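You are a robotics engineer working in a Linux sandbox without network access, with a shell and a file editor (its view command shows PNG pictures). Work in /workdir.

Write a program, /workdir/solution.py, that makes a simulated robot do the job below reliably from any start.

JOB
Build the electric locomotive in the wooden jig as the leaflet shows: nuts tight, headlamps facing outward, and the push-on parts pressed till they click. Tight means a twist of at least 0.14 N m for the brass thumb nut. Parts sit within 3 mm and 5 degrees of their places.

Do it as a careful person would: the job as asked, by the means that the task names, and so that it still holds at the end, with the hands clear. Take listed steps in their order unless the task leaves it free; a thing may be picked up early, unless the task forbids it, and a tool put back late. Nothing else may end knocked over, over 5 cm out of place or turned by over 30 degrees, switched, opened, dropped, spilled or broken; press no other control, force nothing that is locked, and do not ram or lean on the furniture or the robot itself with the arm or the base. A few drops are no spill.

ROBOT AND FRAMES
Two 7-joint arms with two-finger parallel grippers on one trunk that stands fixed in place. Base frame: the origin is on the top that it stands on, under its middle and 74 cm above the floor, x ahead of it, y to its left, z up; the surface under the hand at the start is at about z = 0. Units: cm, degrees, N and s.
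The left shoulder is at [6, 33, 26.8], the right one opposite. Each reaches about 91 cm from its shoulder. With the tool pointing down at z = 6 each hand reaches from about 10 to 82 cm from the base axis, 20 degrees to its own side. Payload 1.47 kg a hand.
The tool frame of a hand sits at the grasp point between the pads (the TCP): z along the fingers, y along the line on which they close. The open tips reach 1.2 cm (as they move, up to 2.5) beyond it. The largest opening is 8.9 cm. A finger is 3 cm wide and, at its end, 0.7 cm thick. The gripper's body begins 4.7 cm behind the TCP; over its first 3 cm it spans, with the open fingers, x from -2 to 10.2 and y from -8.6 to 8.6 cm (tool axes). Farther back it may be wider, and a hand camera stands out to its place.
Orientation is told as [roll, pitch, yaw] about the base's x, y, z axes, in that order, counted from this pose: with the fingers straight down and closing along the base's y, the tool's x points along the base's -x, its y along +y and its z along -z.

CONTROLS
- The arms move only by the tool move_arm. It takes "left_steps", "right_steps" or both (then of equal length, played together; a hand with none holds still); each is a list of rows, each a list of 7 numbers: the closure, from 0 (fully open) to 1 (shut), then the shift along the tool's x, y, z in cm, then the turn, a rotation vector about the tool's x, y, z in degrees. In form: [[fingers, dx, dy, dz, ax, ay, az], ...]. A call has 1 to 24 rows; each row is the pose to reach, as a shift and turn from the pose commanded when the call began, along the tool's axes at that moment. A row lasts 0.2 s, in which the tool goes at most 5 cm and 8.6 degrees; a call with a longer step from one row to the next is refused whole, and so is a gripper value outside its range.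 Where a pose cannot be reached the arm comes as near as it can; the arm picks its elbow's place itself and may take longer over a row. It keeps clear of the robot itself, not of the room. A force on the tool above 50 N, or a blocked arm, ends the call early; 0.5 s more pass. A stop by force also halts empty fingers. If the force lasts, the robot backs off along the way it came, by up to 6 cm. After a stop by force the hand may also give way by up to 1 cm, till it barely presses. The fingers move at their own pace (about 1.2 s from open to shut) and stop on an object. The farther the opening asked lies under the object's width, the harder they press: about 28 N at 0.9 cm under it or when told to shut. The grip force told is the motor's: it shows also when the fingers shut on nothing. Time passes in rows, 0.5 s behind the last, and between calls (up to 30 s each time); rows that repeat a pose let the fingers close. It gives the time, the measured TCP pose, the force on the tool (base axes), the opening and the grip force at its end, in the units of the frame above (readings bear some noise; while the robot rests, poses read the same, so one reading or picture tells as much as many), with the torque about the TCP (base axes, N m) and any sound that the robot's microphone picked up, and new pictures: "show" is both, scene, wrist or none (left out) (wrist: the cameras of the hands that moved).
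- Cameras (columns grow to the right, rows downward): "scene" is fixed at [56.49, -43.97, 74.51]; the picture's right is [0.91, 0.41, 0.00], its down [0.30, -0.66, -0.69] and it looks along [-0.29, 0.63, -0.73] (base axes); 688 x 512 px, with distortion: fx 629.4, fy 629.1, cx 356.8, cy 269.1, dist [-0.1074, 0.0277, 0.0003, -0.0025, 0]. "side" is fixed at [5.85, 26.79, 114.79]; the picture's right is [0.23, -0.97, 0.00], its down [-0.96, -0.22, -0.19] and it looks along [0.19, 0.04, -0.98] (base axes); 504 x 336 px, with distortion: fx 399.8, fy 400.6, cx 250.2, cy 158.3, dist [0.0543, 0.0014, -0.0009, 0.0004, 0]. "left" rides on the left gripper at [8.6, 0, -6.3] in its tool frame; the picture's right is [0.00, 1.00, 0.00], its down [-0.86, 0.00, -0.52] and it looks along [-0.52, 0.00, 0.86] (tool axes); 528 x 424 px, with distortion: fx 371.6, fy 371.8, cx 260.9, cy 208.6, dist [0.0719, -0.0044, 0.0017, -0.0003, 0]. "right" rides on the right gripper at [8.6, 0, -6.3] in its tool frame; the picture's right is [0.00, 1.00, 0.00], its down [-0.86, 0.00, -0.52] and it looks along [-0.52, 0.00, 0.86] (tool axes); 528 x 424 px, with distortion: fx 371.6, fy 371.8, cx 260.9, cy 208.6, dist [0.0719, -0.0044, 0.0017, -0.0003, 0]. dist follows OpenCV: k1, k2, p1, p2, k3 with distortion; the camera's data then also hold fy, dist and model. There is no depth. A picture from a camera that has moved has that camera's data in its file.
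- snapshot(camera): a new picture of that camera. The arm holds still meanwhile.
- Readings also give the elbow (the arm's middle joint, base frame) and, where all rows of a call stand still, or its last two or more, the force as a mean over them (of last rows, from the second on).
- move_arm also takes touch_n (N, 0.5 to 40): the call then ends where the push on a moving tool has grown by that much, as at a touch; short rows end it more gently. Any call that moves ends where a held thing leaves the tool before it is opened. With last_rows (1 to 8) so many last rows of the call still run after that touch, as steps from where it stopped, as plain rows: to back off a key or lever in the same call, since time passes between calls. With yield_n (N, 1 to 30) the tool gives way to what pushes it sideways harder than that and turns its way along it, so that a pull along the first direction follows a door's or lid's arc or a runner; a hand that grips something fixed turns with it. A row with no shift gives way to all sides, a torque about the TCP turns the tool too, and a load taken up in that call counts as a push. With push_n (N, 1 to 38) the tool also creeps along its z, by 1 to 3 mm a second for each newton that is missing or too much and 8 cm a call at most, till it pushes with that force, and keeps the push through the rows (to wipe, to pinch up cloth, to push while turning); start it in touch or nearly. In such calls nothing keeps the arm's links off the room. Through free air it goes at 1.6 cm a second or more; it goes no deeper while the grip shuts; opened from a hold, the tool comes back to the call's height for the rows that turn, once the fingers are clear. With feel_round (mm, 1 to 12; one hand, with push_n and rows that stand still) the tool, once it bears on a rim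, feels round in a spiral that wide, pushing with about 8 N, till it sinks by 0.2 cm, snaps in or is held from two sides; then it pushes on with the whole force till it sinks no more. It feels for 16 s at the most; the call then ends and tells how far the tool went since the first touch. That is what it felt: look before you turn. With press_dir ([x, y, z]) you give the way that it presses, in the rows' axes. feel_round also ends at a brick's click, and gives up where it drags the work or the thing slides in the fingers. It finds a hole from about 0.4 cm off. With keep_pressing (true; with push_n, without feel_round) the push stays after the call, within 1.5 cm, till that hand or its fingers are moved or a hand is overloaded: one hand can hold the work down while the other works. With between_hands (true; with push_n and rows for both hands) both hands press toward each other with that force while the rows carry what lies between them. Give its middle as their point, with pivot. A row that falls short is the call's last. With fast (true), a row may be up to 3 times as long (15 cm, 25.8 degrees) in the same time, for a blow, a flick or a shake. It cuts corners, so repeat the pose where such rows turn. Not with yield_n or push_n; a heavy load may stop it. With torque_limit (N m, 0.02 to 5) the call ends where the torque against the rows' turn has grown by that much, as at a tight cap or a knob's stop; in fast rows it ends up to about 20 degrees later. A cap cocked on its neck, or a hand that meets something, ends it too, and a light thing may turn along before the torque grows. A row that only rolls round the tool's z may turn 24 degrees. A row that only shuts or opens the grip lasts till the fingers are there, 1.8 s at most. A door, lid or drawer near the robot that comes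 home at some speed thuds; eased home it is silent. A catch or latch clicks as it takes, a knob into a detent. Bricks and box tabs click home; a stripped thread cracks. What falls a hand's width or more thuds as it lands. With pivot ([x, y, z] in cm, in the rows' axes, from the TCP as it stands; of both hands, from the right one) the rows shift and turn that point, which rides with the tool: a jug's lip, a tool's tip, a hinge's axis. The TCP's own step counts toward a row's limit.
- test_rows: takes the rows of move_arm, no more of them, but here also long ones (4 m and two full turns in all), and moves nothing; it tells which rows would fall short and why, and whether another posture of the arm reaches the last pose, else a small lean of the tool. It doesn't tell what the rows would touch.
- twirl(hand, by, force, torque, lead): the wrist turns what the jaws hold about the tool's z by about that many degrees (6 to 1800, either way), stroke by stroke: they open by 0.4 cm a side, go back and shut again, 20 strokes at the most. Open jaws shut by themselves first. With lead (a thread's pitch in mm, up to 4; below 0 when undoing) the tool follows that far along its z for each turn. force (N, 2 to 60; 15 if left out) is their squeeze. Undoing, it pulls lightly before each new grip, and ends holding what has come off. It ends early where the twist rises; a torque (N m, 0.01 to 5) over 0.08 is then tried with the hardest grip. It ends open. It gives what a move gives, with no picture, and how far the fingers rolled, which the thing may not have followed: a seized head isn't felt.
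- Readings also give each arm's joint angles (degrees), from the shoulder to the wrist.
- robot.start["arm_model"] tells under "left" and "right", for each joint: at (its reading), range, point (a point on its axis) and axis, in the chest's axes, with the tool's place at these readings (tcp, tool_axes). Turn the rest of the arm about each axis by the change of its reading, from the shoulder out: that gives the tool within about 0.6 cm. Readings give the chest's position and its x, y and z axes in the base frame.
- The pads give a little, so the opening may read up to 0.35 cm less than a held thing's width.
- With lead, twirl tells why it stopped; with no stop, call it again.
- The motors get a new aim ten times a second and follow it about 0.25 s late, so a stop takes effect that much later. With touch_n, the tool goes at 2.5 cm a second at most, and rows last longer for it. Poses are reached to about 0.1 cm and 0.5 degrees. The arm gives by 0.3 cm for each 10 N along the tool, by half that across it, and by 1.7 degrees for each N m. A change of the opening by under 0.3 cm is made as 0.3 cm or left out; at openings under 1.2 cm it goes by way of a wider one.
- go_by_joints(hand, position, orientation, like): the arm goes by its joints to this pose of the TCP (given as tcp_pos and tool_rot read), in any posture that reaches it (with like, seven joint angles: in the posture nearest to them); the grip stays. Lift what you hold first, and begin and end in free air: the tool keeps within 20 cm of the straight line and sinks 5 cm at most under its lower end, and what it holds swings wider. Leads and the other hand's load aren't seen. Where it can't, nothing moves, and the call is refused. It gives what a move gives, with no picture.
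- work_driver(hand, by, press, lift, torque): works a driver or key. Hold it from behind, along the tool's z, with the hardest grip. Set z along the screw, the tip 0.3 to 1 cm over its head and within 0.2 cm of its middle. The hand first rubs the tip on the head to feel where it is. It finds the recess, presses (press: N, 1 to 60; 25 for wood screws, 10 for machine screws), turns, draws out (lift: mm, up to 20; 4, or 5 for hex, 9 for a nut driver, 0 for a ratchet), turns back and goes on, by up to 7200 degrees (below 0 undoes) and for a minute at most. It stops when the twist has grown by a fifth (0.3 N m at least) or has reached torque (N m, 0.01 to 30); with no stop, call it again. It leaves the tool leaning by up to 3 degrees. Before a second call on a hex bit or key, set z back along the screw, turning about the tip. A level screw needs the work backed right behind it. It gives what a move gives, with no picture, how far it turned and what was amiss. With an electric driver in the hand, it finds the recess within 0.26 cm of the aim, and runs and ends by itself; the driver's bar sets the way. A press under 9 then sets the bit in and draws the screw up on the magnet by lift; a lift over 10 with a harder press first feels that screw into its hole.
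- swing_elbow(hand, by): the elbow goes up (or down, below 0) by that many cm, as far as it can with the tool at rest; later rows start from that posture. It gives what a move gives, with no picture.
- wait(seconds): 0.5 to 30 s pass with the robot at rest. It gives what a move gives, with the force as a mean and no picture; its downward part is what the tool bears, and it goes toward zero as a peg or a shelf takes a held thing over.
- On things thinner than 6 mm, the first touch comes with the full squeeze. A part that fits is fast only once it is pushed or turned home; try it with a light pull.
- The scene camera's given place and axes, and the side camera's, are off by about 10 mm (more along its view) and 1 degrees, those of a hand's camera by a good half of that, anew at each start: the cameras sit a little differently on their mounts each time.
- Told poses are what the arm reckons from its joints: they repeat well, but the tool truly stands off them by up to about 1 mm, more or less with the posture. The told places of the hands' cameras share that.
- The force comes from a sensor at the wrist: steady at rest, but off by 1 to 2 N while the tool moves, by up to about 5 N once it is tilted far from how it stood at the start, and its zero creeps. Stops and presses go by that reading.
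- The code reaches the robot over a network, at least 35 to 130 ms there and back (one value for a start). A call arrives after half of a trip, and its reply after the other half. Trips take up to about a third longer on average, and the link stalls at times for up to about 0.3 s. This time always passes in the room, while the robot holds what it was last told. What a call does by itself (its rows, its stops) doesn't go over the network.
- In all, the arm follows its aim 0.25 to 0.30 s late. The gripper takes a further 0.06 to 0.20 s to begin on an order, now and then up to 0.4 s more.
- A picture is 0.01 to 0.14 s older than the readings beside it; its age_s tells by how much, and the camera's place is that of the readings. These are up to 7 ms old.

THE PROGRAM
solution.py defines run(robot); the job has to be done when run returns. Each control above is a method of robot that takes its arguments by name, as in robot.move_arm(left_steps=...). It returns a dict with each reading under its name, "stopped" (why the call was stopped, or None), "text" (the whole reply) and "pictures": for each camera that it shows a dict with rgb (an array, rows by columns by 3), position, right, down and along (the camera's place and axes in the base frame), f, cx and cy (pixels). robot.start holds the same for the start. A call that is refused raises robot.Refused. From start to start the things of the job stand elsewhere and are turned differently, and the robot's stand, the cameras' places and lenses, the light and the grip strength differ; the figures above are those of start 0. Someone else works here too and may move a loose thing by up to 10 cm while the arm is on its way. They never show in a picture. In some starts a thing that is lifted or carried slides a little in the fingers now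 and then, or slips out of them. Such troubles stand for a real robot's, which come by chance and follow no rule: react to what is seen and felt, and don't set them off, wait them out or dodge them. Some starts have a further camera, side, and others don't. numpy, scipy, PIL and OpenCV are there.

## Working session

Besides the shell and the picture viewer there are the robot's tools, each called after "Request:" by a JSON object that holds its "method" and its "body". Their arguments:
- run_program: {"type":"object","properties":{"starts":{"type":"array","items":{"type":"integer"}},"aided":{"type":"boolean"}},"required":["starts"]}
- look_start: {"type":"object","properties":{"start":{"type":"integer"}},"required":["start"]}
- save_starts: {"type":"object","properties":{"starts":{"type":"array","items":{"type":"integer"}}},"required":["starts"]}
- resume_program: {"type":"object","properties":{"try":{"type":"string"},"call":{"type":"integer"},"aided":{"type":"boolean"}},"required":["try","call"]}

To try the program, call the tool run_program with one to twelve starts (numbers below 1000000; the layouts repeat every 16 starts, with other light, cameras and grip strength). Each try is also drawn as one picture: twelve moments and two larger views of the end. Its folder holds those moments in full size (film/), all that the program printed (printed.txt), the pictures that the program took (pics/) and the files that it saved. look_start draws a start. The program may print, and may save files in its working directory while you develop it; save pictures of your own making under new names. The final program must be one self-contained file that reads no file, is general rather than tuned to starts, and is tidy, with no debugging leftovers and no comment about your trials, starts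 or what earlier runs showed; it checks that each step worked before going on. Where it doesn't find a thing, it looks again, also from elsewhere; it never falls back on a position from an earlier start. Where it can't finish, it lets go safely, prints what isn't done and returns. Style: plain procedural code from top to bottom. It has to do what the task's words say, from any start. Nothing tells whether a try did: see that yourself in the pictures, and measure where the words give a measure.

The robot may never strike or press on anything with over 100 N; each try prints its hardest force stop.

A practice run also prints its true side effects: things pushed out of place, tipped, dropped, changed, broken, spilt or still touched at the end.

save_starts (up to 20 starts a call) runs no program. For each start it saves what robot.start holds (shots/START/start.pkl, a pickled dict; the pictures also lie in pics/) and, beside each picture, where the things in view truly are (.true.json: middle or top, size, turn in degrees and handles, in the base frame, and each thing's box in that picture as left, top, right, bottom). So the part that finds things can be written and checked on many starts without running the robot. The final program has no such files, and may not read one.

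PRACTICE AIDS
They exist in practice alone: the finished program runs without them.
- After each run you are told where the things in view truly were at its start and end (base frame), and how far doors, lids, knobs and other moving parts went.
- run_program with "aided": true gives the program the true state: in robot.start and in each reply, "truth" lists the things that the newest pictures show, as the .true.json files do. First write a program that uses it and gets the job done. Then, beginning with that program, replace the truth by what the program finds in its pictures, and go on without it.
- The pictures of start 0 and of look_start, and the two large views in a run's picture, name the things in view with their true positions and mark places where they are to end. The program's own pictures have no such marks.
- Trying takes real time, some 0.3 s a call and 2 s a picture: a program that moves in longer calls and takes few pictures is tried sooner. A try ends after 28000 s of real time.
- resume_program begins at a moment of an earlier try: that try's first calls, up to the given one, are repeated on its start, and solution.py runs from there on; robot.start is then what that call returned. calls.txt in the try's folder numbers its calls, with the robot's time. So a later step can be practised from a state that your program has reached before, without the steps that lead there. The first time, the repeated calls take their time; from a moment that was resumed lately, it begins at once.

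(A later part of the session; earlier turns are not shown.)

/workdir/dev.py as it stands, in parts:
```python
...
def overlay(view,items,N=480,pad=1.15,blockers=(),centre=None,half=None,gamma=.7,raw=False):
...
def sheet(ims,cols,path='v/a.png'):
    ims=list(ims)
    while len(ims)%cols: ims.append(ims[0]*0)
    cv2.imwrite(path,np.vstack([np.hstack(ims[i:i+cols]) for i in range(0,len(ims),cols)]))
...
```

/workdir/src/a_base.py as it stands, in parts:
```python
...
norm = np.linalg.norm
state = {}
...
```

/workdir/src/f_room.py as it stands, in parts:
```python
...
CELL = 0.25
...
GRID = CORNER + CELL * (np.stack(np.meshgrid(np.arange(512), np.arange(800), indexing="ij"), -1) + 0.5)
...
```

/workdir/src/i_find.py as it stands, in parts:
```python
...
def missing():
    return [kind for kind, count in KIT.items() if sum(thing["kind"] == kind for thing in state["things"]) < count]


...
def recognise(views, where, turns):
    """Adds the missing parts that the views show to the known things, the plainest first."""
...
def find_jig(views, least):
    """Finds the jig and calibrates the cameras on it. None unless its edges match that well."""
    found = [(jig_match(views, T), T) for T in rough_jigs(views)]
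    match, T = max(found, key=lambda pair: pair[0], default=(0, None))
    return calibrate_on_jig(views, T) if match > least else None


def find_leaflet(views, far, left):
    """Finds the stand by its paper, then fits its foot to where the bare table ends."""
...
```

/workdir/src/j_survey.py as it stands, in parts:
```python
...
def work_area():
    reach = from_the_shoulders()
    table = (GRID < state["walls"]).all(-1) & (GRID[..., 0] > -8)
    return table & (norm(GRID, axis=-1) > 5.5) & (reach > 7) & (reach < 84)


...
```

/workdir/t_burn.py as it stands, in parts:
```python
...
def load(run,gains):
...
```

Request:
{"method": "run_program", "body": {"starts": [64,65,66,67,68,69,70,71]}}

```text
start 64: the program ran to its end; ended at 2108 s after 1062 calls; force stops 0; side effects: none; picture: runs/036_start64/film.png
truly, at the start (base frame, cm): cast chassis block middle [21.2, 32.7, 2.8], turned -81.0 degrees; red driving wheelset middle [29.3, 45.8, 1.4], turned -105.0 degrees; red driving wheelset middle [34.4, 57.9, 1.4], turned -113.0 degrees; twin-worm motor middle [19.1, 53.9, 1.0], turned 3.0 degrees; black footplate middle [42.7, 9.2, 1.1], turned 91.0 degrees; round ballast disc middle [62.3, 65.9, 0.7], turned -16.0 degrees; round ballast disc middle [49.2, 73.5, 0.7], turned 44.0 degrees; locomotive cab middle [45.4, 32.0, 2.6], turned 32.0 degrees; red bonnet middle [30.3, -6.0, 2.0], turned 168.0 degrees; red bonnet middle [34.2, 15.3, 2.0], turned -21.0 degrees; hook coupling middle [43.9, 41.9, 0.8], turned 41.0 degrees; hook coupling middle [48.5, 53.3, 0.8], turned -127.0 degrees; brass thumb nut middle [10.6, 59.7, 0.6], turned -17.0 degrees; brass thumb nut middle [37.1, 66.0, 0.6], turned 40.0 degrees; green decoder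 board middle [61.2, 56.5, 0.9], turned 7.0 degrees; small loudspeaker middle [15.7, 44.7, 0.7], turned -2.0 degrees
truly, at the end (base frame, cm): cast chassis block middle [31.9, 32.1, 5.4], turned 90.0 degrees; red driving wheelset middle [31.9, 35.7, 3.7], turned 90.0 degrees; red driving wheelset middle [31.9, 28.4, 3.7], turned 90.0 degrees; twin-worm motor middle [31.9, 32.1, 4.8], turned 90.0 degrees; black footplate middle [31.9, 32.1, 5.2], turned 90.0 degrees; round ballast disc middle [31.9, 38.4, 6.4], turned -95.0 degrees; round ballast disc middle [31.9, 25.6, 6.4], turned 78.0 degrees; locomotive cab middle [31.9, 32.0, 8.3], turned 90.0 degrees; red bonnet middle [31.9, 25.9, 7.6], turned -90.0 degrees; red bonnet middle [31.9, 38.1, 7.6], turned 90.0 degrees; hook coupling middle [31.8, 43.3, 5.3], turned 91.0 degrees; hook coupling middle [31.9, 20.8, 5.3], turned -91.0 degrees; brass thumb nut middle [31.9, 38.5, 7.6], turned -26.0 degrees; brass thumb nut middle [32.0, 25.7, 7.6], turned 50.0 degrees; green decoder board middle [31.9, 32.1, 6.6], turned -90.0 degrees; small loudspeaker middle [31.9, 32.1, 7.4], turned -47.0 degrees
Trying again, as the chassis slipped out of the fingers.
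Trying again, as the chassis slipped out of the fingers.
Trying again, as the wheelset has slid in the fingers.
Trying again, as the fingers did not get the board as they should.
Trying again, as the speaker slipped out of the fingers.
Trying again, as the pantograph slipped out of the fingers.
Trying again, as the pantograph slipped out of the fingers.
The locomotive is built.

start 65: the program ran to its end; ended at 369 s after 157 calls; force stops 0; side effects: none; picture: runs/036_start65/film.png
truly, at the start (base frame, cm): cast chassis block middle [30.4, 0.0, 2.8], turned -111.0 degrees; red driving wheelset middle [21.7, 16.8, 1.4], turned -74.0 degrees; red driving wheelset middle [19.6, 23.5, 1.4], turned -105.0 degrees; twin-worm motor middle [19.9, 10.5, 1.0], turned 171.0 degrees; black footplate middle [32.2, -26.5, 1.1], turned -105.0 degrees; round ballast disc middle [35.0, 44.8, 0.7], turned 159.0 degrees; round ballast disc middle [28.3, 18.1, 0.7], turned 54.0 degrees; locomotive cab middle [14.1, 1.0, 2.6], turned 125.0 degrees; red bonnet middle [21.6, -22.8, 2.0], turned 108.0 degrees; red bonnet middle [13.6, -44.6, 2.0], turned -161.0 degrees; hook coupling middle [12.2, -9.7, 0.8], turned 97.0 degrees; hook coupling middle [10.7, 16.9, 0.8], turned 136.0 degrees; brass thumb nut middle [11.1, 12.5, 0.6], turned 86.0 degrees; brass thumb nut middle [40.5, 13.7, 0.6], turned -41.0 degrees; green decoder board middle [39.4, 34.8, 0.9], turned -174.0 degrees; small loudspeaker middle [0.0, 15.9, 0.7], turned 30.0 degrees
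truly, at the end (base frame, cm): cast chassis block middle [30.4, 0.0, 2.8], turned -111.0 degrees; red driving wheelset middle [21.7, 16.8, 1.4], turned -74.0 degrees; red driving wheelset middle [19.6, 23.5, 1.4], turned -105.0 degrees; twin-worm motor middle [19.9, 10.5, 1.0], turned 171.0 degrees; black footplate middle [32.2, -26.5, 1.1], turned -105.0 degrees; round ballast disc middle [35.0, 44.8, 0.7], turned 159.0 degrees; round ballast disc middle [28.3, 18.1, 0.7], turned 54.0 degrees; locomotive cab middle [14.1, 1.0, 2.6], turned 125.0 degrees; red bonnet middle [21.6, -22.8, 2.0], turned 108.0 degrees; red bonnet middle [13.6, -44.6, 2.0], turned -161.0 degrees; hook coupling middle [12.2, -9.7, 0.8], turned 97.0 degrees; hook coupling middle [10.7, 16.9, 0.8], turned 136.0 degrees; brass thumb nut middle [11.1, 12.5, 0.6], turned 86.0 degrees; brass thumb nut middle [40.5, 13.7, 0.6], turned -41.0 degrees; green decoder board middle [39.4, 34.8, 0.9], turned -174.0 degrees; small loudspeaker middle [0.0, 15.9, 0.7], turned 30.0 degrees
Trying again, as the chassis is not where it was.
Trying again, as the right arm stopped on its way.
Trying again, as the right arm stopped on its way.
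Trying again, as the right arm stopped on its way.
Trying again, as the right arm stopped on its way.
Trying again, as the right arm stopped on its way.
Trying again, as the chassis is not where it was.
Trying again, as the right arm stopped on its way.
Trying again, as the right arm stopped on its way.
Trying again, as the right arm stopped on its way.
Trying again, as the left arm stopped on its way.
Trying again, as the right arm stopped on its way.
Giving up, as the right arm stopped on its way.
Not done: a chassis is not fitted; a wheelset is not fitted; a motor is not fitted; a footplate is not fitted; a disc is not fitted; a nut is not fitted; a board is not fitted; a speaker is not fitted; a cab is not fitted; a bonnet is not fitted; a coupling is not fitted; a roof is not fitted; a pantograph is not fitted; a lamp is not fitted.

start 66: the program ran to its end; ended at 1750 s after 892 calls; force stops 0; side effects: none; picture: runs/036_start66/film.png
truly, at the start (base frame, cm): cast chassis block middle [38.8, 43.6, 2.8], turned 112.0 degrees; red driving wheelset middle [30.6, 49.8, 1.4], turned -77.0 degrees; red driving wheelset middle [23.6, 50.6, 1.4], turned -89.0 degrees; twin-worm motor middle [11.0, 51.3, 1.0], turned 88.0 degrees; black footplate middle [43.1, 18.1, 1.1], turned -96.0 degrees; round ballast disc middle [13.7, 61.3, 0.7], turned 42.0 degrees; round ballast disc middle [47.0, 46.2, 0.7], turned 86.0 degrees; locomotive cab middle [23.3, 32.3, 2.6], turned 110.0 degrees; red bonnet middle [33.1, 16.7, 2.0], turned 131.0 degrees; red bonnet middle [25.7, 3.7, 2.0], turned -122.0 degrees; hook coupling middle [25.8, 38.6, 0.8], turned -168.0 degrees; hook coupling middle [28.0, 44.6, 0.8], turned -44.0 degrees; brass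 thumb nut middle [47.2, 53.7, 0.6], turned 20.0 degrees; brass thumb nut middle [50.9, 73.6, 0.6], turned 46.0 degrees; green decoder board middle [26.5, 59.8, 0.9], turned -105.0 degrees; small loudspeaker middle [47.2, 64.8, 0.7], turned -87.0 degrees
truly, at the end (base frame, cm): cast chassis block middle [31.9, 32.0, 5.4], turned 90.0 degrees; red driving wheelset middle [31.9, 28.4, 3.7], turned 90.0 degrees; red driving wheelset middle [31.9, 35.6, 3.7], turned -90.0 degrees; black footplate middle [31.9, 32.1, 5.2], turned -90.0 degrees; round ballast disc middle [31.9, 38.5, 6.4], turned -83.0 degrees; round ballast disc middle [32.0, 25.7, 6.4], turned -45.0 degrees; locomotive cab middle [31.9, 32.1, 8.3], turned 90.0 degrees; red bonnet middle [31.9, 38.2, 7.6], turned 90.0 degrees; red bonnet middle [31.9, 26.0, 7.6], turned -90.0 degrees; hook coupling middle [31.9, 20.8, 5.3], turned -90.0 degrees; hook coupling middle [31.8, 43.4, 5.3], turned 90.0 degrees; brass thumb nut middle [31.9, 38.4, 7.6], turned -146.0 degrees; brass thumb nut middle [32.0, 25.6, 7.6], turned 32.0 degrees; green decoder board middle [31.9, 32.1, 6.6], turned -90.0 degrees; small loudspeaker middle [31.9, 32.1, 7.4], turned -55.0 degrees; grey cab roof middle [31.9, 32.1, 11.7], turned -90.0 degrees
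Trying again, as the pantograph does not go into its seat.
The locomotive is built.

start 67: the program ran to its end; ended at 1738 s after 890 calls; force stops 0; side effects: none; picture: runs/036_start67/film.png
truly, at the start (base frame, cm): cast chassis block middle [42.7, 8.0, 2.8], turned 81.0 degrees; red driving wheelset middle [20.0, 9.3, 1.4], turned -109.0 degrees; red driving wheelset middle [28.6, 22.1, 1.4], turned -89.0 degrees; twin-worm motor middle [37.6, 23.2, 1.0], turned 43.0 degrees; black footplate middle [39.6, -21.8, 1.1], turned -177.0 degrees; round ballast disc middle [63.3, 25.6, 0.7], turned 21.0 degrees; round ballast disc middle [12.7, 21.4, 0.7], turned -141.0 degrees; locomotive cab middle [17.1, -23.7, 2.6], turned -148.0 degrees; red bonnet middle [37.7, -41.6, 2.0], turned -116.0 degrees; red bonnet middle [58.1, -33.7, 2.0], turned -138.0 degrees; hook coupling middle [26.7, -12.2, 0.8], turned -109.0 degrees; hook coupling middle [24.8, 15.4, 0.8], turned -169.0 degrees; brass thumb nut middle [34.7, 34.2, 0.6], turned -139.0 degrees; brass thumb nut middle [34.0, 14.5, 0.6], turned -13.0 degrees; small loudspeaker middle [50.6, 1.7, 0.7], turned -85.0 degrees; grey cab roof middle [46.6, -8.3, 1.4], turned 138.0 degrees
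truly, at the end (base frame, cm): cast chassis block middle [32.0, -2.9, 5.4], turned -90.0 degrees; red driving wheelset middle [32.0, 0.6, 3.7], turned -90.0 degrees; twin-worm motor middle [32.0, -2.9, 4.8], turned -90.0 degrees; black footplate middle [32.0, -2.9, 5.2], turned -90.0 degrees; locomotive cab middle [31.9, -2.9, 8.3], turned 90.0 degrees; red bonnet middle [31.9, -8.9, 7.6], turned -90.0 degrees; red bonnet middle [31.9, 3.2, 7.6], turned 90.0 degrees; hook coupling middle [32.0, -14.1, 5.3], turned -89.0 degrees; brass thumb nut middle [32.0, -9.3, 7.6], turned -103.0 degrees; brass thumb nut middle [32.0, 3.5, 7.6], turned -135.0 degrees; small loudspeaker middle [32.0, -2.9, 7.4], turned 20.0 degrees; grey cab roof middle [31.9, -2.9, 11.7], turned 90.0 degrees; roof pantograph middle [31.9, -2.9, 13.7], turned 90.0 degrees; black headlamp middle [31.9, 5.1, 9.9], turned 90.0 degrees; black headlamp middle [31.9, -10.9, 9.9], turned -89.0 degrees
The locomotive is built.

start 68: the program ran to its end; ended at 1598 s after 814 calls; force stops 0; side effects: none; picture: runs/036_start68/film.png
truly, at the start (base frame, cm): cast chassis block middle [45.0, 4.0, 2.8], turned -93.0 degrees; red driving wheelset middle [18.8, 3.5, 1.4], turned -98.0 degrees; red driving wheelset middle [32.6, 17.1, 1.4], turned -70.0 degrees; twin-worm motor middle [21.8, 16.1, 1.0], turned 142.0 degrees; black footplate middle [40.8, -22.2, 1.1], turned -89.0 degrees; round ballast disc middle [30.5, 23.9, 0.7], turned 97.0 degrees; round ballast disc middle [13.8, 14.7, 0.7], turned 69.0 degrees; locomotive cab middle [24.6, -7.0, 2.6], turned 80.0 degrees; red bonnet middle [50.2, -46.6, 2.0], turned -110.0 degrees; red bonnet middle [35.8,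 -39.6, 2.0], turned -152.0 degrees; hook coupling middle [62.0, 21.6, 0.8], turned 61.0 degrees; hook coupling middle [35.4, 35.5, 0.8], turned 109.0 degrees; brass thumb nut middle [18.8, 26.3, 0.6], turned -41.0 degrees; brass thumb nut middle [39.3, 14.5, 0.6], turned 153.0 degrees; green decoder board middle [24.4, 2.6, 0.9], turned 169.0 degrees; small loudspeaker middle [48.0, 30.1, 0.7], turned 22.0 degrees
truly, at the end (base frame, cm): red driving wheelset middle [31.9, -11.6, 3.7], turned -90.0 degrees; twin-worm motor middle [32.0, -7.9, 4.8], turned -90.0 degrees; black footplate middle [32.0, -8.0, 5.2], turned -90.0 degrees; round ballast disc middle [31.9, -1.6, 6.4], turned 152.0 degrees; round ballast disc middle [32.0, -14.4, 6.4], turned 135.0 degrees; locomotive cab middle [31.9, -7.9, 8.3], turned -90.0 degrees; red bonnet middle [31.9, -1.9, 7.6], turned 90.0 degrees; red bonnet middle [31.9, -14.0, 7.6], turned -90.0 degrees; hook coupling middle [31.9, -19.2, 5.3], turned -90.0 degrees; hook coupling middle [32.0, 3.4, 5.3], turned 89.0 degrees; brass thumb nut middle [32.0, -14.4, 7.6], turned 34.0 degrees; green decoder board middle [32.0, -8.0, 6.6], turned -90.0 degrees; small loudspeaker middle [32.0, -8.0, 7.4], turned -20.0 degrees; grey cab roof middle [31.9, -7.9, 11.7], turned 90.0 degrees; roof pantograph middle [31.9, -7.9, 13.7], turned -91.0 degrees; black headlamp middle [31.9, -16.0, 9.9], turned -90.0 degrees
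The locomotive is built.

start 69: the program ran to its end; ended at 1986 s after 995 calls; force stops 0; side effects: none; picture: runs/036_start69/film.png
truly, at the start (base frame, cm): cast chassis block middle [40.4, 29.5, 2.8], turned -83.0 degrees; red driving wheelset middle [36.9, 15.9, 1.4], turned -66.0 degrees; red driving wheelset middle [17.3, 35.4, 1.4], turned -125.0 degrees; twin-worm motor middle [19.1, -0.5, 1.0], turned 112.0 degrees; black footplate middle [40.4, -5.3, 1.1], turned -85.0 degrees; round ballast disc middle [51.4, 44.9, 0.7], turned 52.0 degrees; locomotive cab middle [38.0, -37.3, 2.6], turned 159.0 degrees; red bonnet middle [15.7, -23.9, 2.0], turned 21.0 degrees; red bonnet middle [31.2, -9.5, 2.0], turned -39.0 degrees; hook coupling middle [29.6, 28.7, 0.8], turned -61.0 degrees; hook coupling middle [25.5, 39.2, 0.8], turned -132.0 degrees; brass thumb nut middle [26.7, 34.0, 0.6], turned -10.0 degrees; brass thumb nut middle [32.3, 49.0, 0.6], turned -79.0 degrees; green decoder board middle [20.1, 41.9, 0.9], turned -9.0 degrees; small loudspeaker middle [17.9, 9.9, 0.7], turned -154.0 degrees; grey cab roof middle [54.3, -31.4, 1.4], turned 166.0 degrees
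truly, at the end (base frame, cm): cast chassis block middle [27.0, 7.0, 5.4], turned 90.0 degrees; red driving wheelset middle [27.0, 10.5, 3.7], turned -90.0 degrees; red driving wheelset middle [27.0, 3.3, 3.7], turned -90.0 degrees; twin-worm motor middle [27.0, 7.0, 4.8], turned -90.0 degrees; black footplate middle [26.9, 6.9, 5.2], turned 90.0 degrees; round ballast disc middle [27.0, 0.6, 6.4], turned 132.0 degrees; locomotive cab middle [26.9, 6.9, 8.3], turned 90.0 degrees; red bonnet middle [26.9, 13.0, 7.6], turned 90.0 degrees; red bonnet middle [26.9, 0.8, 7.6], turned -90.0 degrees; hook coupling middle [27.0, 18.1, 5.3], turned 90.0 degrees; hook coupling middle [26.9, -4.4, 5.3], turned -89.0 degrees; brass thumb nut middle [27.0, 13.4, 7.6], turned -143.0 degrees; brass thumb nut middle [27.0, 0.6, 7.6], turned -49.0 degrees; green decoder board middle [26.9, 6.9, 6.6], turned 90.0 degrees; small loudspeaker middle [26.9, 6.9, 7.4], turned -91.0 degrees; grey cab roof middle [26.9, 6.9, 11.7], turned -90.0 degrees
Trying again, as the fingers did not get the lamp as they should.
The locomotive is built.

start 70: the program ran to its end; ended at 1828 s after 910 calls; force stops 0; side effects: none; picture: runs/036_start70/film.png
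truly, at the start (base frame, cm): cast chassis block middle [43.6, 21.0, 2.8], turned 173.0 degrees; red driving wheelset middle [41.4, 11.7, 1.4], turned -120.0 degrees; red driving wheelset middle [26.9, 27.0, 1.4], turned -108.0 degrees; twin-worm motor middle [61.4, 23.2, 1.0], turned 172.0 degrees; black footplate middle [25.7, -12.3, 1.1], turned 175.0 degrees; round ballast disc middle [17.2, 30.9, 0.7], turned 69.0 degrees; round ballast disc middle [13.8, 10.6, 0.7], turned -22.0 degrees; locomotive cab middle [36.6, -42.7, 2.6], turned 139.0 degrees; red bonnet middle [26.3, -27.8, 2.0], turned -79.0 degrees; red bonnet middle [35.1, -23.8, 2.0], turned 33.0 degrees; hook coupling middle [27.1, -4.3, 0.8], turned 79.0 degrees; hook coupling middle [27.7, 16.6, 0.8], turned 160.0 degrees; brass thumb nut middle [57.3, 29.6, 0.6], turned -24.0 degrees; brass thumb nut middle [27.5, 34.4, 0.6], turned 45.0 degrees; green decoder board middle [37.7, 50.3, 0.9], turned -39.0 degrees; small loudspeaker middle [41.0, 37.6, 0.7], turned -69.0 degrees
truly, at the end (base frame, cm): cast chassis block middle [32.0, 2.1, 5.4], turned -90.0 degrees; red driving wheelset middle [31.9, 5.6, 3.7], turned -90.0 degrees; red driving wheelset middle [31.9, -1.6, 3.7], turned -90.0 degrees; twin-worm motor middle [32.0, 2.0, 4.8], turned 90.0 degrees; black footplate middle [32.0, 2.0, 5.2], turned -90.0 degrees; round ballast disc middle [32.0, -4.3, 6.4], turned -94.0 degrees; round ballast disc middle [32.0, 8.4, 6.4], turned 127.0 degrees; locomotive cab middle [31.9, 2.1, 8.3], turned -90.0 degrees; red bonnet middle [32.0, 8.1, 7.6], turned 90.0 degrees; red bonnet middle [32.0, -4.0, 7.6], turned -90.0 degrees; hook coupling middle [31.9, -9.2, 5.3], turned -90.0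 degrees; brass thumb nut middle [32.0, -4.3, 7.6], turned 160.0 degrees; brass thumb nut middle [32.0, 8.5, 7.6], turned -117.0 degrees; green decoder board middle [32.0, 2.0, 6.6], turned 90.0 degrees; small loudspeaker middle [32.0, 2.0, 7.4], turned -176.0 degrees; grey cab roof middle [31.9, 2.1, 11.7], turned -90.0 degrees
The locomotive is built.

start 71: the program ran to its end; ended at 1975 s after 988 calls; force stops 0; side effects: none; picture: runs/036_start71/film.png
truly, at the start (base frame, cm): cast chassis block middle [47.7, 7.4, 2.8], turned -74.0 degrees; red driving wheelset middle [30.8, 6.0, 1.4], turned -71.0 degrees; red driving wheelset middle [21.1, 17.5, 1.4], turned -104.0 degrees; twin-worm motor middle [37.6, 11.2, 1.0], turned -108.0 degrees; black footplate middle [47.6, -18.2, 1.1], turned -82.0 degrees; round ballast disc middle [14.7, 24.3, 0.7], turned -65.0 degrees; round ballast disc middle [37.0, 25.9, 0.7], turned 146.0 degrees; locomotive cab middle [25.5, -41.2, 2.6], turned 72.0 degrees; red bonnet middle [36.3, -23.4, 2.0], turned 115.0 degrees; red bonnet middle [52.1, -39.5, 2.0], turned 111.0 degrees; hook coupling middle [37.2, -9.0, 0.8], turned 32.0 degrees; hook coupling middle [47.3, 22.1, 0.8], turned 111.0 degrees; brass thumb nut middle [23.2, 2.6, 0.6], turned 107.0 degrees; brass thumb nut middle [37.1, 19.1, 0.6], turned -4.0 degrees; green decoder board middle [50.1, 30.2, 0.9], turned 149.0 degrees; small loudspeaker middle [28.3, 16.3, 0.7], turned -141.0 degrees
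truly, at the end (base frame, cm): cast chassis block middle [32.0, -8.0, 5.4], turned 90.0 degrees; red driving wheelset middle [31.9, -11.6, 3.7], turned -90.0 degrees; red driving wheelset middle [32.0, -4.4, 3.7], turned -90.0 degrees; twin-worm motor middle [32.0, -7.9, 4.8], turned 90.0 degrees; black footplate middle [32.0, -8.0, 5.2], turned -90.0 degrees; round ballast disc middle [32.0, -14.4, 6.4], turned -41.0 degrees; round ballast disc middle [32.0, -1.6, 6.4], turned 146.0 degrees; locomotive cab middle [31.9, -8.0, 8.3], turned 90.0 degrees; red bonnet middle [31.9, -1.9, 7.6], turned 90.0 degrees; red bonnet middle [31.9, -14.0, 7.6], turned -90.0 degrees; hook coupling middle [32.0, 3.3, 5.3], turned 89.0 degrees; hook coupling middle [31.9, -19.3, 5.3], turned -91.0 degrees; brass thumb nut middle [32.0, -14.4, 7.6], turned 38.0 degrees; brass thumb nut middle [32.0, -1.6, 7.6], turned -46.0 degrees; green decoder board middle [32.0, -8.0, 6.6], turned -90.0 degrees; small loudspeaker middle [32.0, -8.0, 7.4], turned 140.0 degrees
Trying again, as the fingers did not get the pantograph as they should.
Trying again, as the fingers did not get the lamp as they should.
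The locomotive is built.
```

```bash
cd /workdir; awk '{printf "%s:%s:%s ",$1,$2,substr($4,1,4)}' runs/036_start65/calls.txt; echo; ls runs/036_start65/pics | grep png | tr '\n' ' '; cat runs/036_start65/printed.txt | tail -3 | cut -c1-200; sed -n 60,145p src/g_move.py; sed -n 1,40p src/e_arm.py
```

```text
1:3.6:go_b 2:7.2:go_b 3:8.7:go_b 4:9.7:move 5:11.4:go_b 6:12.4:wait 7:12.5:snap 8:14.6:go_b 9:15.7:wait 10:15.7:snap 11:17.6:go_b 12:18.7:wait 13:18.8:snap 14:21.3:go_b 15:22.4:wait 16:22.5:snap 17:24.1:go_b 18:25.2:wait 19:25.3:snap 20:27.4:go_b 21:28.4:move 22:30.3:go_b 23:31.4:wait 24:31.4:snap 25:33.4:go_b 26:34.5:wait 27:34.6:snap 28:36.4:go_b 29:37.5:wait 30:37.6:snap 31:40.2:go_b 32:41.2:wait 33:41.3:snap 34:44.9:go_b 35:46.0:wait 36:46.1:snap 37:48.7:move 38:53.5:go_b 39:54.6:go_b 40:56.0:go_b 41:57.1:wait 42:57.2:snap 43:89.4:go_b 44:91.2:go_b 45:93.0:go_b 46:94.8:go_b 47:97.3:go_b 48:98.9:move 49:100.0:wait 50:100.0:snap 51:104.8:go_b 52:106.6:go_b 53:108.4:go_b 54:110.2:go_b 55:111.4:go_b 56:113.2:move 57:124.2:go_b 58:125.8:go_b 59:127.4:go_b 60:129.0:go_b 61:130.6:go_b 62:131.9:move 63:133.2:move 64:134.2:move 65:143.4:go_b 66:146.6:go_b 67:147.5:move 68:148.3:move 69:149.3:move 70:150.7:move 71:151.5:move 72:157.0:move 73:157.9:move 74:158.9:move 75:160.2:move 76:161.0:move 77:170.4:go_b 78:172.0:go_b 79:173.6:go_b 80:175.2:go_b 81:176.8:go_b 82:177.8:go_b 83:197.6:go_b 84:199.4:go_b 85:201.2:go_b 86:202.9:go_b 87:205.4:go_b 88:206.5:move 89:207.5:wait 90:207.6:snap 91:213.0:go_b 92:214.7:go_b 93:216.5:go_b 94:218.3:go_b 95:219.3:go_b 96:220.4:move 97:239.3:go_b 98:240.9:go_b 99:242.6:go_b 100:244.1:go_b 101:245.8:go_b 102:246.8:move 103:247.9:move 104:248.7:move 105:249.5:move 106:255.6:move 107:256.4:move 108:257.4:move 109:258.8:move 110:259.6:move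 111:267.3:go_b 112:268.9:go_b 113:270.5:go_b 114:272.2:go_b 115:273.8:go_b 116:274.8:go_b 117:306.0:go_b 118:307.8:go_b 119:309.6:go_b 120:311.3:go_b 121:312.8:move 122:314.0:move 123:315.3:move 124:318.9:go_b 125:320.7:go_b 126:322.4:go_b 127:324.2:go_b 128:325.4:go_b 129:326.4:move 130:338.7:go_b 131:340.3:go_b 132:341.9:go_b 133:343.5:go_b 134:345.1:go_b 135:346.5:move 136:347.7:move 137:348.6:move 138:349.4:move 139:355.1:move 140:356.0:move 141:361.1:go_b 142:362.7:go_b 143:364.3:go_b 144:365.9:go_b 145:367.5:go_b 146:368.6:go_b 
000_left.png 000_right.png 000_scene.png 000_side.png 009_right.png 012_right.png 016_right.png 019_right.png 023_right.png 029_left.png 032_left.png 036_left.png 039_left.png 043_left.png 050_left.png 061_left.png 115_left.png Trying again, as the right arm stopped on its way.
Giving up, as the right arm stopped on its way.
Not done: a chassis is not fitted; a wheelset is not fitted; a motor is not fitted; a footplate is not fitted; a disc is not fitted; a nut is not fitted; a board is not fitted; a speaker is not fitted
    folded_up = [around_shoulder(hand, bearing, 18, 52) for bearing in bearings]
    changed = [[swung(hand, T, bearing) for T in ends] for bearing in bearings + [-40 * side_of(hand)]]
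    return [[], drawn_in, *changed, folded_up]


def find_way(hand, goal, maps):
    """The lowest clear way to a pose: straight up, by the joints, straight down. None if there is none."""
    start, now, best = hand_pose(hand), reading(hand, "joint angles"), (-np.inf, None)
    for detour in range(6):
        for height in (0, 8, 10, 12, 14, 16, 19, 22, 26, 30, 36):
            stops = [at_height(start, height), at_height(goal, height)]
            stops[1:1] = detours(hand, *stops)[detour]
            angles, strain = inverse(hand, stops)
            (lifted, lowered), (up, down) = inverse(hand, [stops[0], goal], [now, angles[-1]])
            angles[0], strain[0] = (lifted, up) if height > start[2, 3] else (now, 0)
            if strain.sum() + down < np.inf and hand_gets_by(hand, angles, maps):
                gaps = arm_room(hand, sweep([now, *angles, lowered]), maps, reading(other(hand), "joint angles"))
                if gaps.min() > max(best[0], min(gaps[0], 0) - 0.5):
                    best = gaps.min(), (stops, angles)
                if best[0] > min(gaps[0], gaps[-1], 2.5) - 0.6:
                    return best[1]
    return best[1]


def arrived(hand, reply, goal):
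    return not reply["stopped"] and norm(gap(hand_pose(hand), goal) * [1, 1, 1, 0.2, 0.2, 0.2]) < 1.0


def go_straight(hand, goal, step=4.5):
    """A straight move through free air. A hand that does not get there goes back."""
    start = hand_pose(hand)
    if not arrived(hand, glide(hand, goal, step), goal):
        glide(hand, start, step)
        raise Trouble(f"the {hand} arm stopped on its way")


def jump(hand, goal, angles):
    turn = Rotation.from_matrix(goal[:3, :3] @ DOWN).as_euler("xyz", degrees=True)
    reply = command("go_by_joints", hand=hand, position=goal[:3, 3].tolist(), orientation=turn.tolist(),
                    like=angles.tolist())
    if not arrived(hand, reply, goal):
        raise Trouble(f"the {hand} arm stopped on its way")


def follow(hand, before, after, goal):
    """Goes from one posture to another by the joints; where that is refused, in short straight pieces."""
    try:
        jump(hand, goal, after)
    except Refusal:
        for T in list(forward(hand, sweep([before, after])[6:-3:6])[0]) + [goal]:
            go_straight(hand, T)


def travel(hand, goal):
    way = find_way(hand, goal, obstacles())
    if way is None:
        raise Trouble(f"the {hand} arm has no clear way")
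    stops, angles = way
    if stops[0][2, 3] > hand_pose(hand)[2, 3] + 0.2:
        go_straight(hand, stops[0])
    for stop, before, after in zip(stops[1:], angles, angles[1:]):
        pieces = np.linspace(before, after, 2 + int(abs(after[0] - before[0]) / 55))
        for first, last, T in zip(pieces, pieces[1:], list(forward(hand, pieces)[0][1:-1]) + [stop]):
            follow(hand, first, last, T)
    if stops[-1][2, 3] > goal[2, 3] + 0.01:
        go_straight(hand, goal, 3.0)


def with_room(hand, poses):
    """Those of the poses at which the arm, the hand and its load keep well clear of everything."""
    poses, maps = np.array(poses), obstacles()
    angles, strain = inverse(hand, poses)
    clear = np.isfinite(strain) & (arm_room(hand, angles, maps, reading(other(hand), "joint angles")) > 0.1)
    points = np.vstack([load_points(hand), finger_points(WIDEST), body_points(WIDEST)])
    return poses[clear & (hand_room(poses, points, maps, 1.0) >= 1)]


def travel_to_any(hand, poses):
    """Goes to the first of some poses to which there is a way. Returns whether there was one."""
    for goal in with_room(hand, poses)[:5]:
        if find_way(hand, goal, obstacles()):
            travel(hand, goal)
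            return True
    return False




# ---------------------------------------------------------------- the arms

WIDEST = 8.89
STRAIGHT = (34, 0)  # the angles at which the elbow and the wrist are straight


class Trouble(Exception):
    """A step did not go as planned."""


class Refusal(Trouble):
    """The robot would not make a move."""


def command(name, **arguments):
    try:
        reply = getattr(state["robot"], name)(**arguments)
    except state["robot"].Refused as refusal:
        raise Refusal(f"{name} was refused: {refusal}")
    if "left_tcp_pos" in reply:
        state["reading"] = reply
    state["clicked"] |= "snap" in str(reply.get("heard"))
    if state["held"] and "left the tool" in str(reply.get("stopped")):
        raise Trouble(f"the {state['held']['thing']['kind']} slipped out of the fingers")
    return reply


def reading(hand, name):
    return np.array(state["reading"][f"{hand}_{name}"], float)


def hand_pose(hand):
    T = pose(reading(hand, "tcp_pos"))
    T[:3, :3] = Rotation.from_euler("xyz", reading(hand, "tool_rot"), degrees=True).as_matrix() @ DOWN
    return T


def side_of(hand):
```

View /workdir/runs/036_start65/film.png

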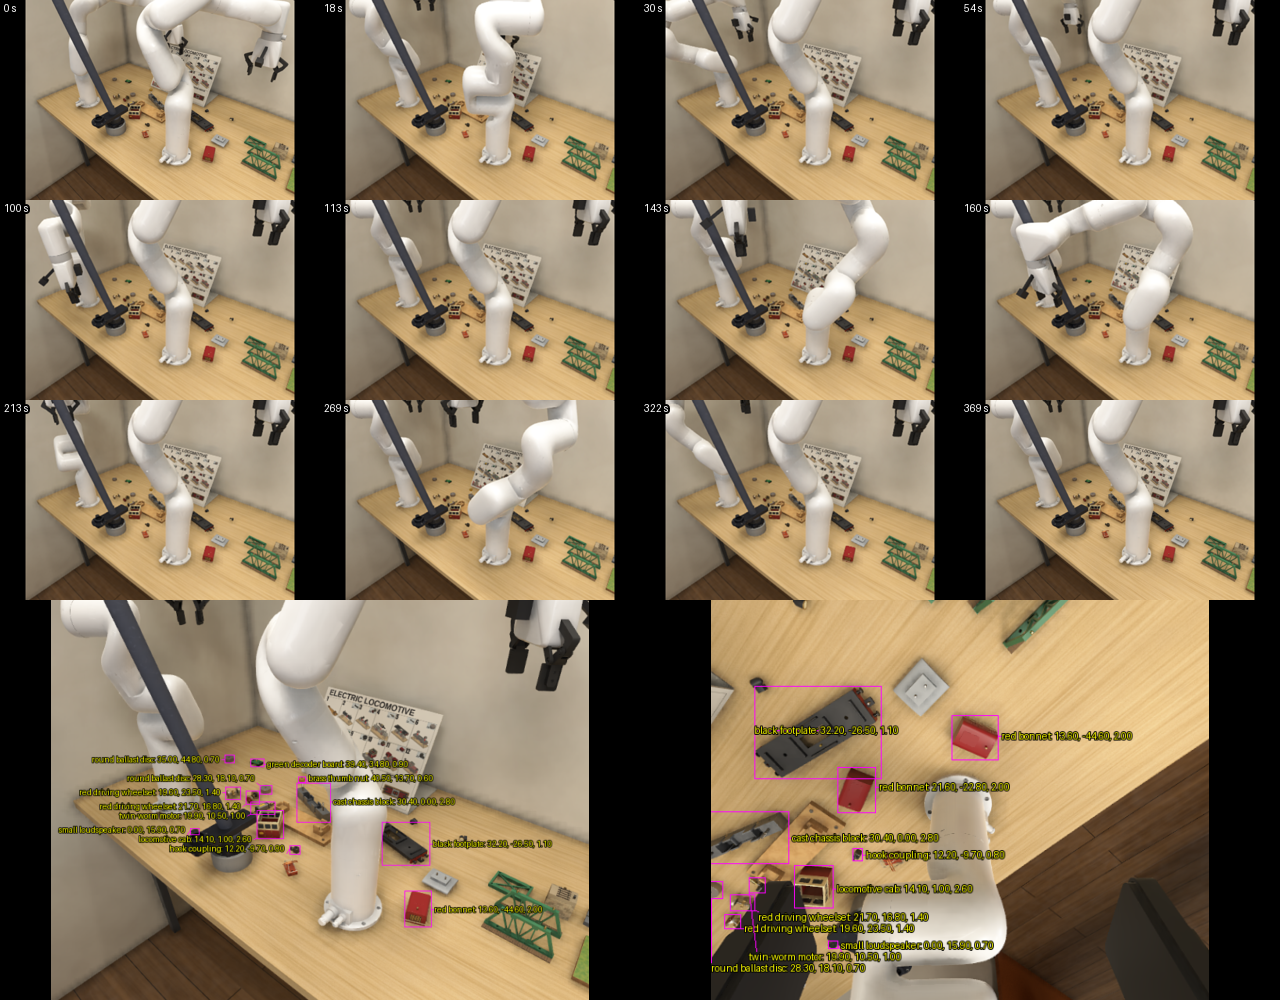

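```bash
cd /workdir; cat > t2.py <<'E'
exec(open('t_burn.py').read().split("if __name__")[0])
V=load('036_start65',{}); jig=find_jig(V,.5); print(len(V),jig['pose'][:3,3],state['walls'],state['wood'])
state.update(things=[jig], leaflet=find_leaflet(V, *state["walls"]), clutter=np.float32(6) * work_area(), foreign=np.interp(norm(GRID - jig["pose"][:2, 3], axis=-1), (45, 70), (0, 1)))
_g=guesses
def guesses(patch,*a):
    r=_g(patch,*a)
    if len(patch)*CELL**2>15: print('patch',patch.mean(0)[:2],round(len(patch)*CELL**2),[(g['kind'],round(float(g['merit']),2),g['pose'][:2,3].round(0).tolist()) for g in sorted(r,key=lambda g:-g['merit'])[:3]])
    return r
recognise(V, work_area(), as_laid_out)
print([(t['kind'],round(float(t.get('merit',1)),2),t['pose'][:2,3].round(0).tolist()) for t in state['things']],missing())
ims=[]
for n in (1,2,6,7):
    v=V[n]; im=v['rgb'].copy(); im[v['bare']]=(0,120,255)
    ims+=[overlay(v,[(t['kind'],t['pose']) for t in state['things'] if t['kind'] in('chassis','jig')],N=400,centre=(264,212),half=264,gamma=1),overlay(dict(v,rgb=im),[],N=400,centre=(264,212),half=264,gamma=1,raw=True)]
sheet(ims,4)
E
time python t2.py; sed -n 1,50p src/f_room.py; sed -n 28,145p src/n_job.py
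```

```text
11 [22.04 -3.02 -0.03] (np.float64(64.125), np.float64(61.625)) {'right': array([4.92, 0.39, 0.07], dtype=float32), 'left': array([4.86, 0.43, 0.11], dtype=float32)}
patch [ -3.59 -36.69] 47 [('roof', 0.01, [-0.0, -35.0]), ('chassis', 0.01, [3.0, -34.0]), ('disc', 0.01, [-3.0, -38.0])]
patch [-6.1   1.44] 39 [('chassis', 0.08, [-7.0, -3.0]), ('disc', 0.06, [-4.0, -3.0]), ('roof', 0.04, [-3.0, -2.0])]
patch [-3.7 36.2] 50 [('disc', 0.05, [-5.0, 38.0]), ('roof', 0.02, [1.0, 34.0]), ('chassis', 0.01, [4.0, 34.0])]
patch [ 13.16 -45.09] 44 [('bonnet', 0.57, [14.0, -45.0]), ('bonnet', 0.44, [14.0, -45.0])]
patch [13.36  0.68] 31 [('cab', 0.6, [14.0, 1.0]), ('cab', 0.37, [14.0, 1.0])]
patch [ 18.79 -65.87] 59 []
patch [ 21.27 -23.21] 38 [('bonnet', 0.59, [22.0, -23.0]), ('bonnet', 0.51, [22.0, -23.0]), ('bonnet', 0.51, [22.0, -23.0])]
patch [ 24.77 -44.49] 42 [('roof', 0.55, [25.0, -44.0]), ('roof', 0.1, [25.0, -44.0])]
patch [ 25.65 -65.58] 64 [('wheelset', 0.03, [26.0, -70.0])]
patch [30.14 -0.47] 50 [('chassis', 0.43, [30.0, 0.0]), ('disc', 0.1, [29.0, -2.0])]
patch [ 32.12 -26.68] 132 [('footplate', 0.51, [32.0, -27.0])]
patch [ 34.48 -73.88] 96 [('roof', 0.18, [36.0, -78.0]), ('roof', 0.06, [36.0, -78.0]), ('roof', 0.05, [33.0, -71.0])]
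patch [ 33.96 -58.53] 47 [('board', 0.09, [33.0, -58.0]), ('board', 0.04, [33.0, -58.0]), ('board', 0.02, [36.0, -61.0])]
[('jig', 1.0, [22.0, -3.0]), ('disc', 0.71, [28.0, 18.0]), ('coupling', 0.68, [11.0, 17.0]), ('coupling', 0.62, [12.0, -10.0]), ('cab', 0.6, [14.0, 1.0]), ('bonnet', 0.59, [22.0, -23.0]), ('speaker', 0.57, [-0.0, 16.0]), ('bonnet', 0.57, [14.0, -45.0]), ('nut', 0.56, [41.0, 14.0]), ('roof', 0.55, [25.0, -44.0]), ('disc', 0.53, [35.0, 45.0]), ('wheelset', 0.53, [20.0, 24.0]), ('footplate', 0.51, [32.0, -27.0]), ('lamp', 0.49, [44.0, -41.0]), ('wheelset', 0.48, [22.0, 17.0]), ('lamp', 0.48, [42.0, -27.0]), ('nut', 0.46, [11.0, 13.0]), ('motor', 0.45, [20.0, 11.0]), ('chassis', 0.43, [30.0, 0.0]), ('board', 0.41, [39.0, 35.0]), ('pantograph', 0.33, [6.0, -14.0])] []


# ---------------------------------------------------------------- keeping clear

CELL = 0.25
CORNER = np.array([-36.0, -84.0])
GRID = CORNER + CELL * (np.stack(np.meshgrid(np.arange(512), np.arange(800), indexing="ij"), -1) + 0.5)
BALLS = np.array([7.2, 7.0, 8.2, 6.2, 6.2, 6.5, 6.5, 7.5, 6.5, 6.5, 6.5, 7.0, 5.0, 5.6, 3.5, 2.5, 3.0, 3.0])


def cells(points, size=CELL):
    i = np.floor((points[..., :2] - CORNER) / size).astype(np.int32)
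    return tuple(np.clip(i[..., k], 0, int(GRID.shape[k] * CELL / size) - 1) for k in (0, 1))


def grown(heights, size, count):
    """A height map grown sideways and upward, cell by cell."""
    layers = [np.where(heights > 0, heights, -99).astype(np.float16)]
    for k in range(count):
        heights = cv2.dilate(heights, cv2.getStructuringElement(cv2.MORPH_CROSS if k % 2 else cv2.MORPH_RECT, (3, 3)))
        layers.append(np.where(heights > 0, heights + np.float32(k * size), -99).astype(np.float16))
    return np.stack(layers, -1)


def stamp(heights, kind, T):
    points = apply(T, np.vstack([MODELS[kind]["skin"], MODELS[kind]["edge"]]))
    np.maximum.at(heights, cells(points), points[:, 2])


def on_the_table(*but):
    but += (state["held"]["thing"],) if state["held"] else ()
    return [thing for thing in state["things"] if not any(thing is left_out for left_out in but)]


def solids_of(things):
    return [(thing["kind"], thing["pose"]) for thing in things]


def obstacles(*but, planned=(), clutter=1):
    """The heights of all that stands on the table, finely for the hand and coarsely for the arm."""
    heights = state["clutter"] * clutter
    for kind, T in solids_of(on_the_table(*but)) + list(planned):
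        stamp(heights, kind, T)
    coarse = heights.reshape(len(heights) // 4, 4, -1, 4).max((1, 3))
    return grown(heights, CELL, 10), grown(coarse, 1.0, 14)


def fixed_room(points):
    """How far points stay from the walls, the leaflet and the post between the arms."""
    x, y, z = np.moveaxis(points, -1, 0)


def in_the_way_of(thing):
    """The neighbours that keep the hand from a part, the likeliest first."""
    def distance(known):
        apart = norm(middle(known["kind"], known["pose"]) - middle(thing["kind"], thing["pose"]))
        return apart - extent(known["kind"]).max() / 2
    near = sorted((known for known in loose() if known is not thing and distance(known) < 9), key=distance)
    if cost_of_taking(thing, *near) > cost_of_taking(thing) - 2:
        return []
    return sorted(near, key=lambda known: cost_of_taking(thing, known))


def note_arrivals(kind):
    """Counts a part as fitted that lies in its seat and needs no more than that."""
    for thing in loose(kind) if kind not in (*PUSH_ON, "nut") else []:
        for seat in open_seats(kind):
            shift, turn = offset(kind, seat_pose(kind, seat), thing["pose"])
            if shift < 0.22 and turn < 4:
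                thing.update(seat=seat, pose=seat_pose(kind, seat))


def next_move(kind):
    """The next move for a step. Parts that are perched, in the way or soon hard to take are moved first."""
    perched = [thing for thing in loose() if thing.get("perched")]
    if perched:
        return (plan_finish if perched[0].get("on_seat") else plan_pinch)(perched[0])
    asides = [thing for thing in loose() if thing["kind"] != kind and hemmed_in(thing)]
    moves = [plan_for(thing) for thing in loose(kind)]
    if all(move["cost"] == np.inf or len(setbacks_with(move["thing"])) > 4 for move in moves):
        asides += [known for thing in loose(kind) for known in in_the_way_of(thing)]
        moves += [plan_pinch(thing) for thing in loose(kind)]
    best = min(moves, key=lambda move: move["cost"])
    return next((move for move in (plan_for(thing, direct=False) for thing in asides) if move["cost"] < np.inf), best)


def advance(kind):
    if not loose(kind):
        raise Trouble(f"no {kind} is in sight")
    move = state["move"] = next_move(kind)
    if move["cost"] == np.inf:
        raise Trouble(f"the {move['thing']['kind']} cannot be reached")
    if pick_up(move):
        if move["goal"] is None:
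            put_aside()
        else:
            (fit_part if move["seated"] else put_down)(move["goal"])
    state["move"] = None


def come_free():
    """Puts a held part on the table and lifts the hands clear."""
    held = state["held"]
    if held:
        stand_still(held["hand"], 3)
        if holds(held["hand"], held["width"]):
            lift_off(STEPS[held["thing"]["kind"]][3] + 1.0)
            return put_aside()
        held["thing"]["pose"], state["held"] = held_pose(), None
        forget(held["thing"])
    for hand in HANDS:
        if hand_pose(hand)[2, 3] < 20:
            set_fingers(hand, min(opening_of(hand) + 0.6 * (state["closure"][hand] == 1), WIDEST))
            rise(hand, 4.0)


def recover(kind):
    """Clears up after a mishap and looks again: at the part, round its last place, round the jig and all over."""
    move, was_held, places = state["move"], bool(state["held"]), [state["things"][0]["pose"][:3, 3]]
    come_free()
    state["move"] = None
    if move:
        thing, kind = move["thing"], move["thing"]["kind"]
        state["setbacks"] += [move] * ("hand" in move)
        places.insert(0, thing["pose"][:3, 3])
        if not was_held and any(thing is known for known in loose()):
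            look_closely(thing, SURE)
    for least in (SURE, DOUBTFUL):
        for place in places:
            if kind in missing():
                search(kind, place, least)
        if kind in missing():
            update_map(whole_tour(state["dice"].uniform(-6, 6)), work_area(), least)


def do_step(kind):
    """Fits the parts of one step of the leaflet, recovering from a fair number of mishaps."""
    mishaps, upset = 0, False
    for _ in range(50):
        try:
            if upset:
                recover(kind)
            upset = False
            note_arrivals(kind)
            if not open_seats(kind):
                return
            advance(kind)
        except Trouble as trouble:
            mishaps, upset = mishaps + 1, True
            if mishaps > 12:
                raise
            print(f"Trying again, as {trouble}.")
    raise Trouble(f"the {kind} does not get to its seat")


def stand_down():
    """Lets go of anything that is still held, on the table or else just where it is, and parks both arms."""
    try:
        come_free()
    except Trouble:
        held = state["held"]
        if held:
            creep(held["hand"], raised(hand_pose(held["hand"]), -hand_pose(held["hand"])[2, 3]), 0.5)
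            let_go(held_pose(), 1.0, 5.0)
    for hand in HANDS:
        park(hand)


real	0m28.852s
user	0m33.355s
sys	0m0.292s
```

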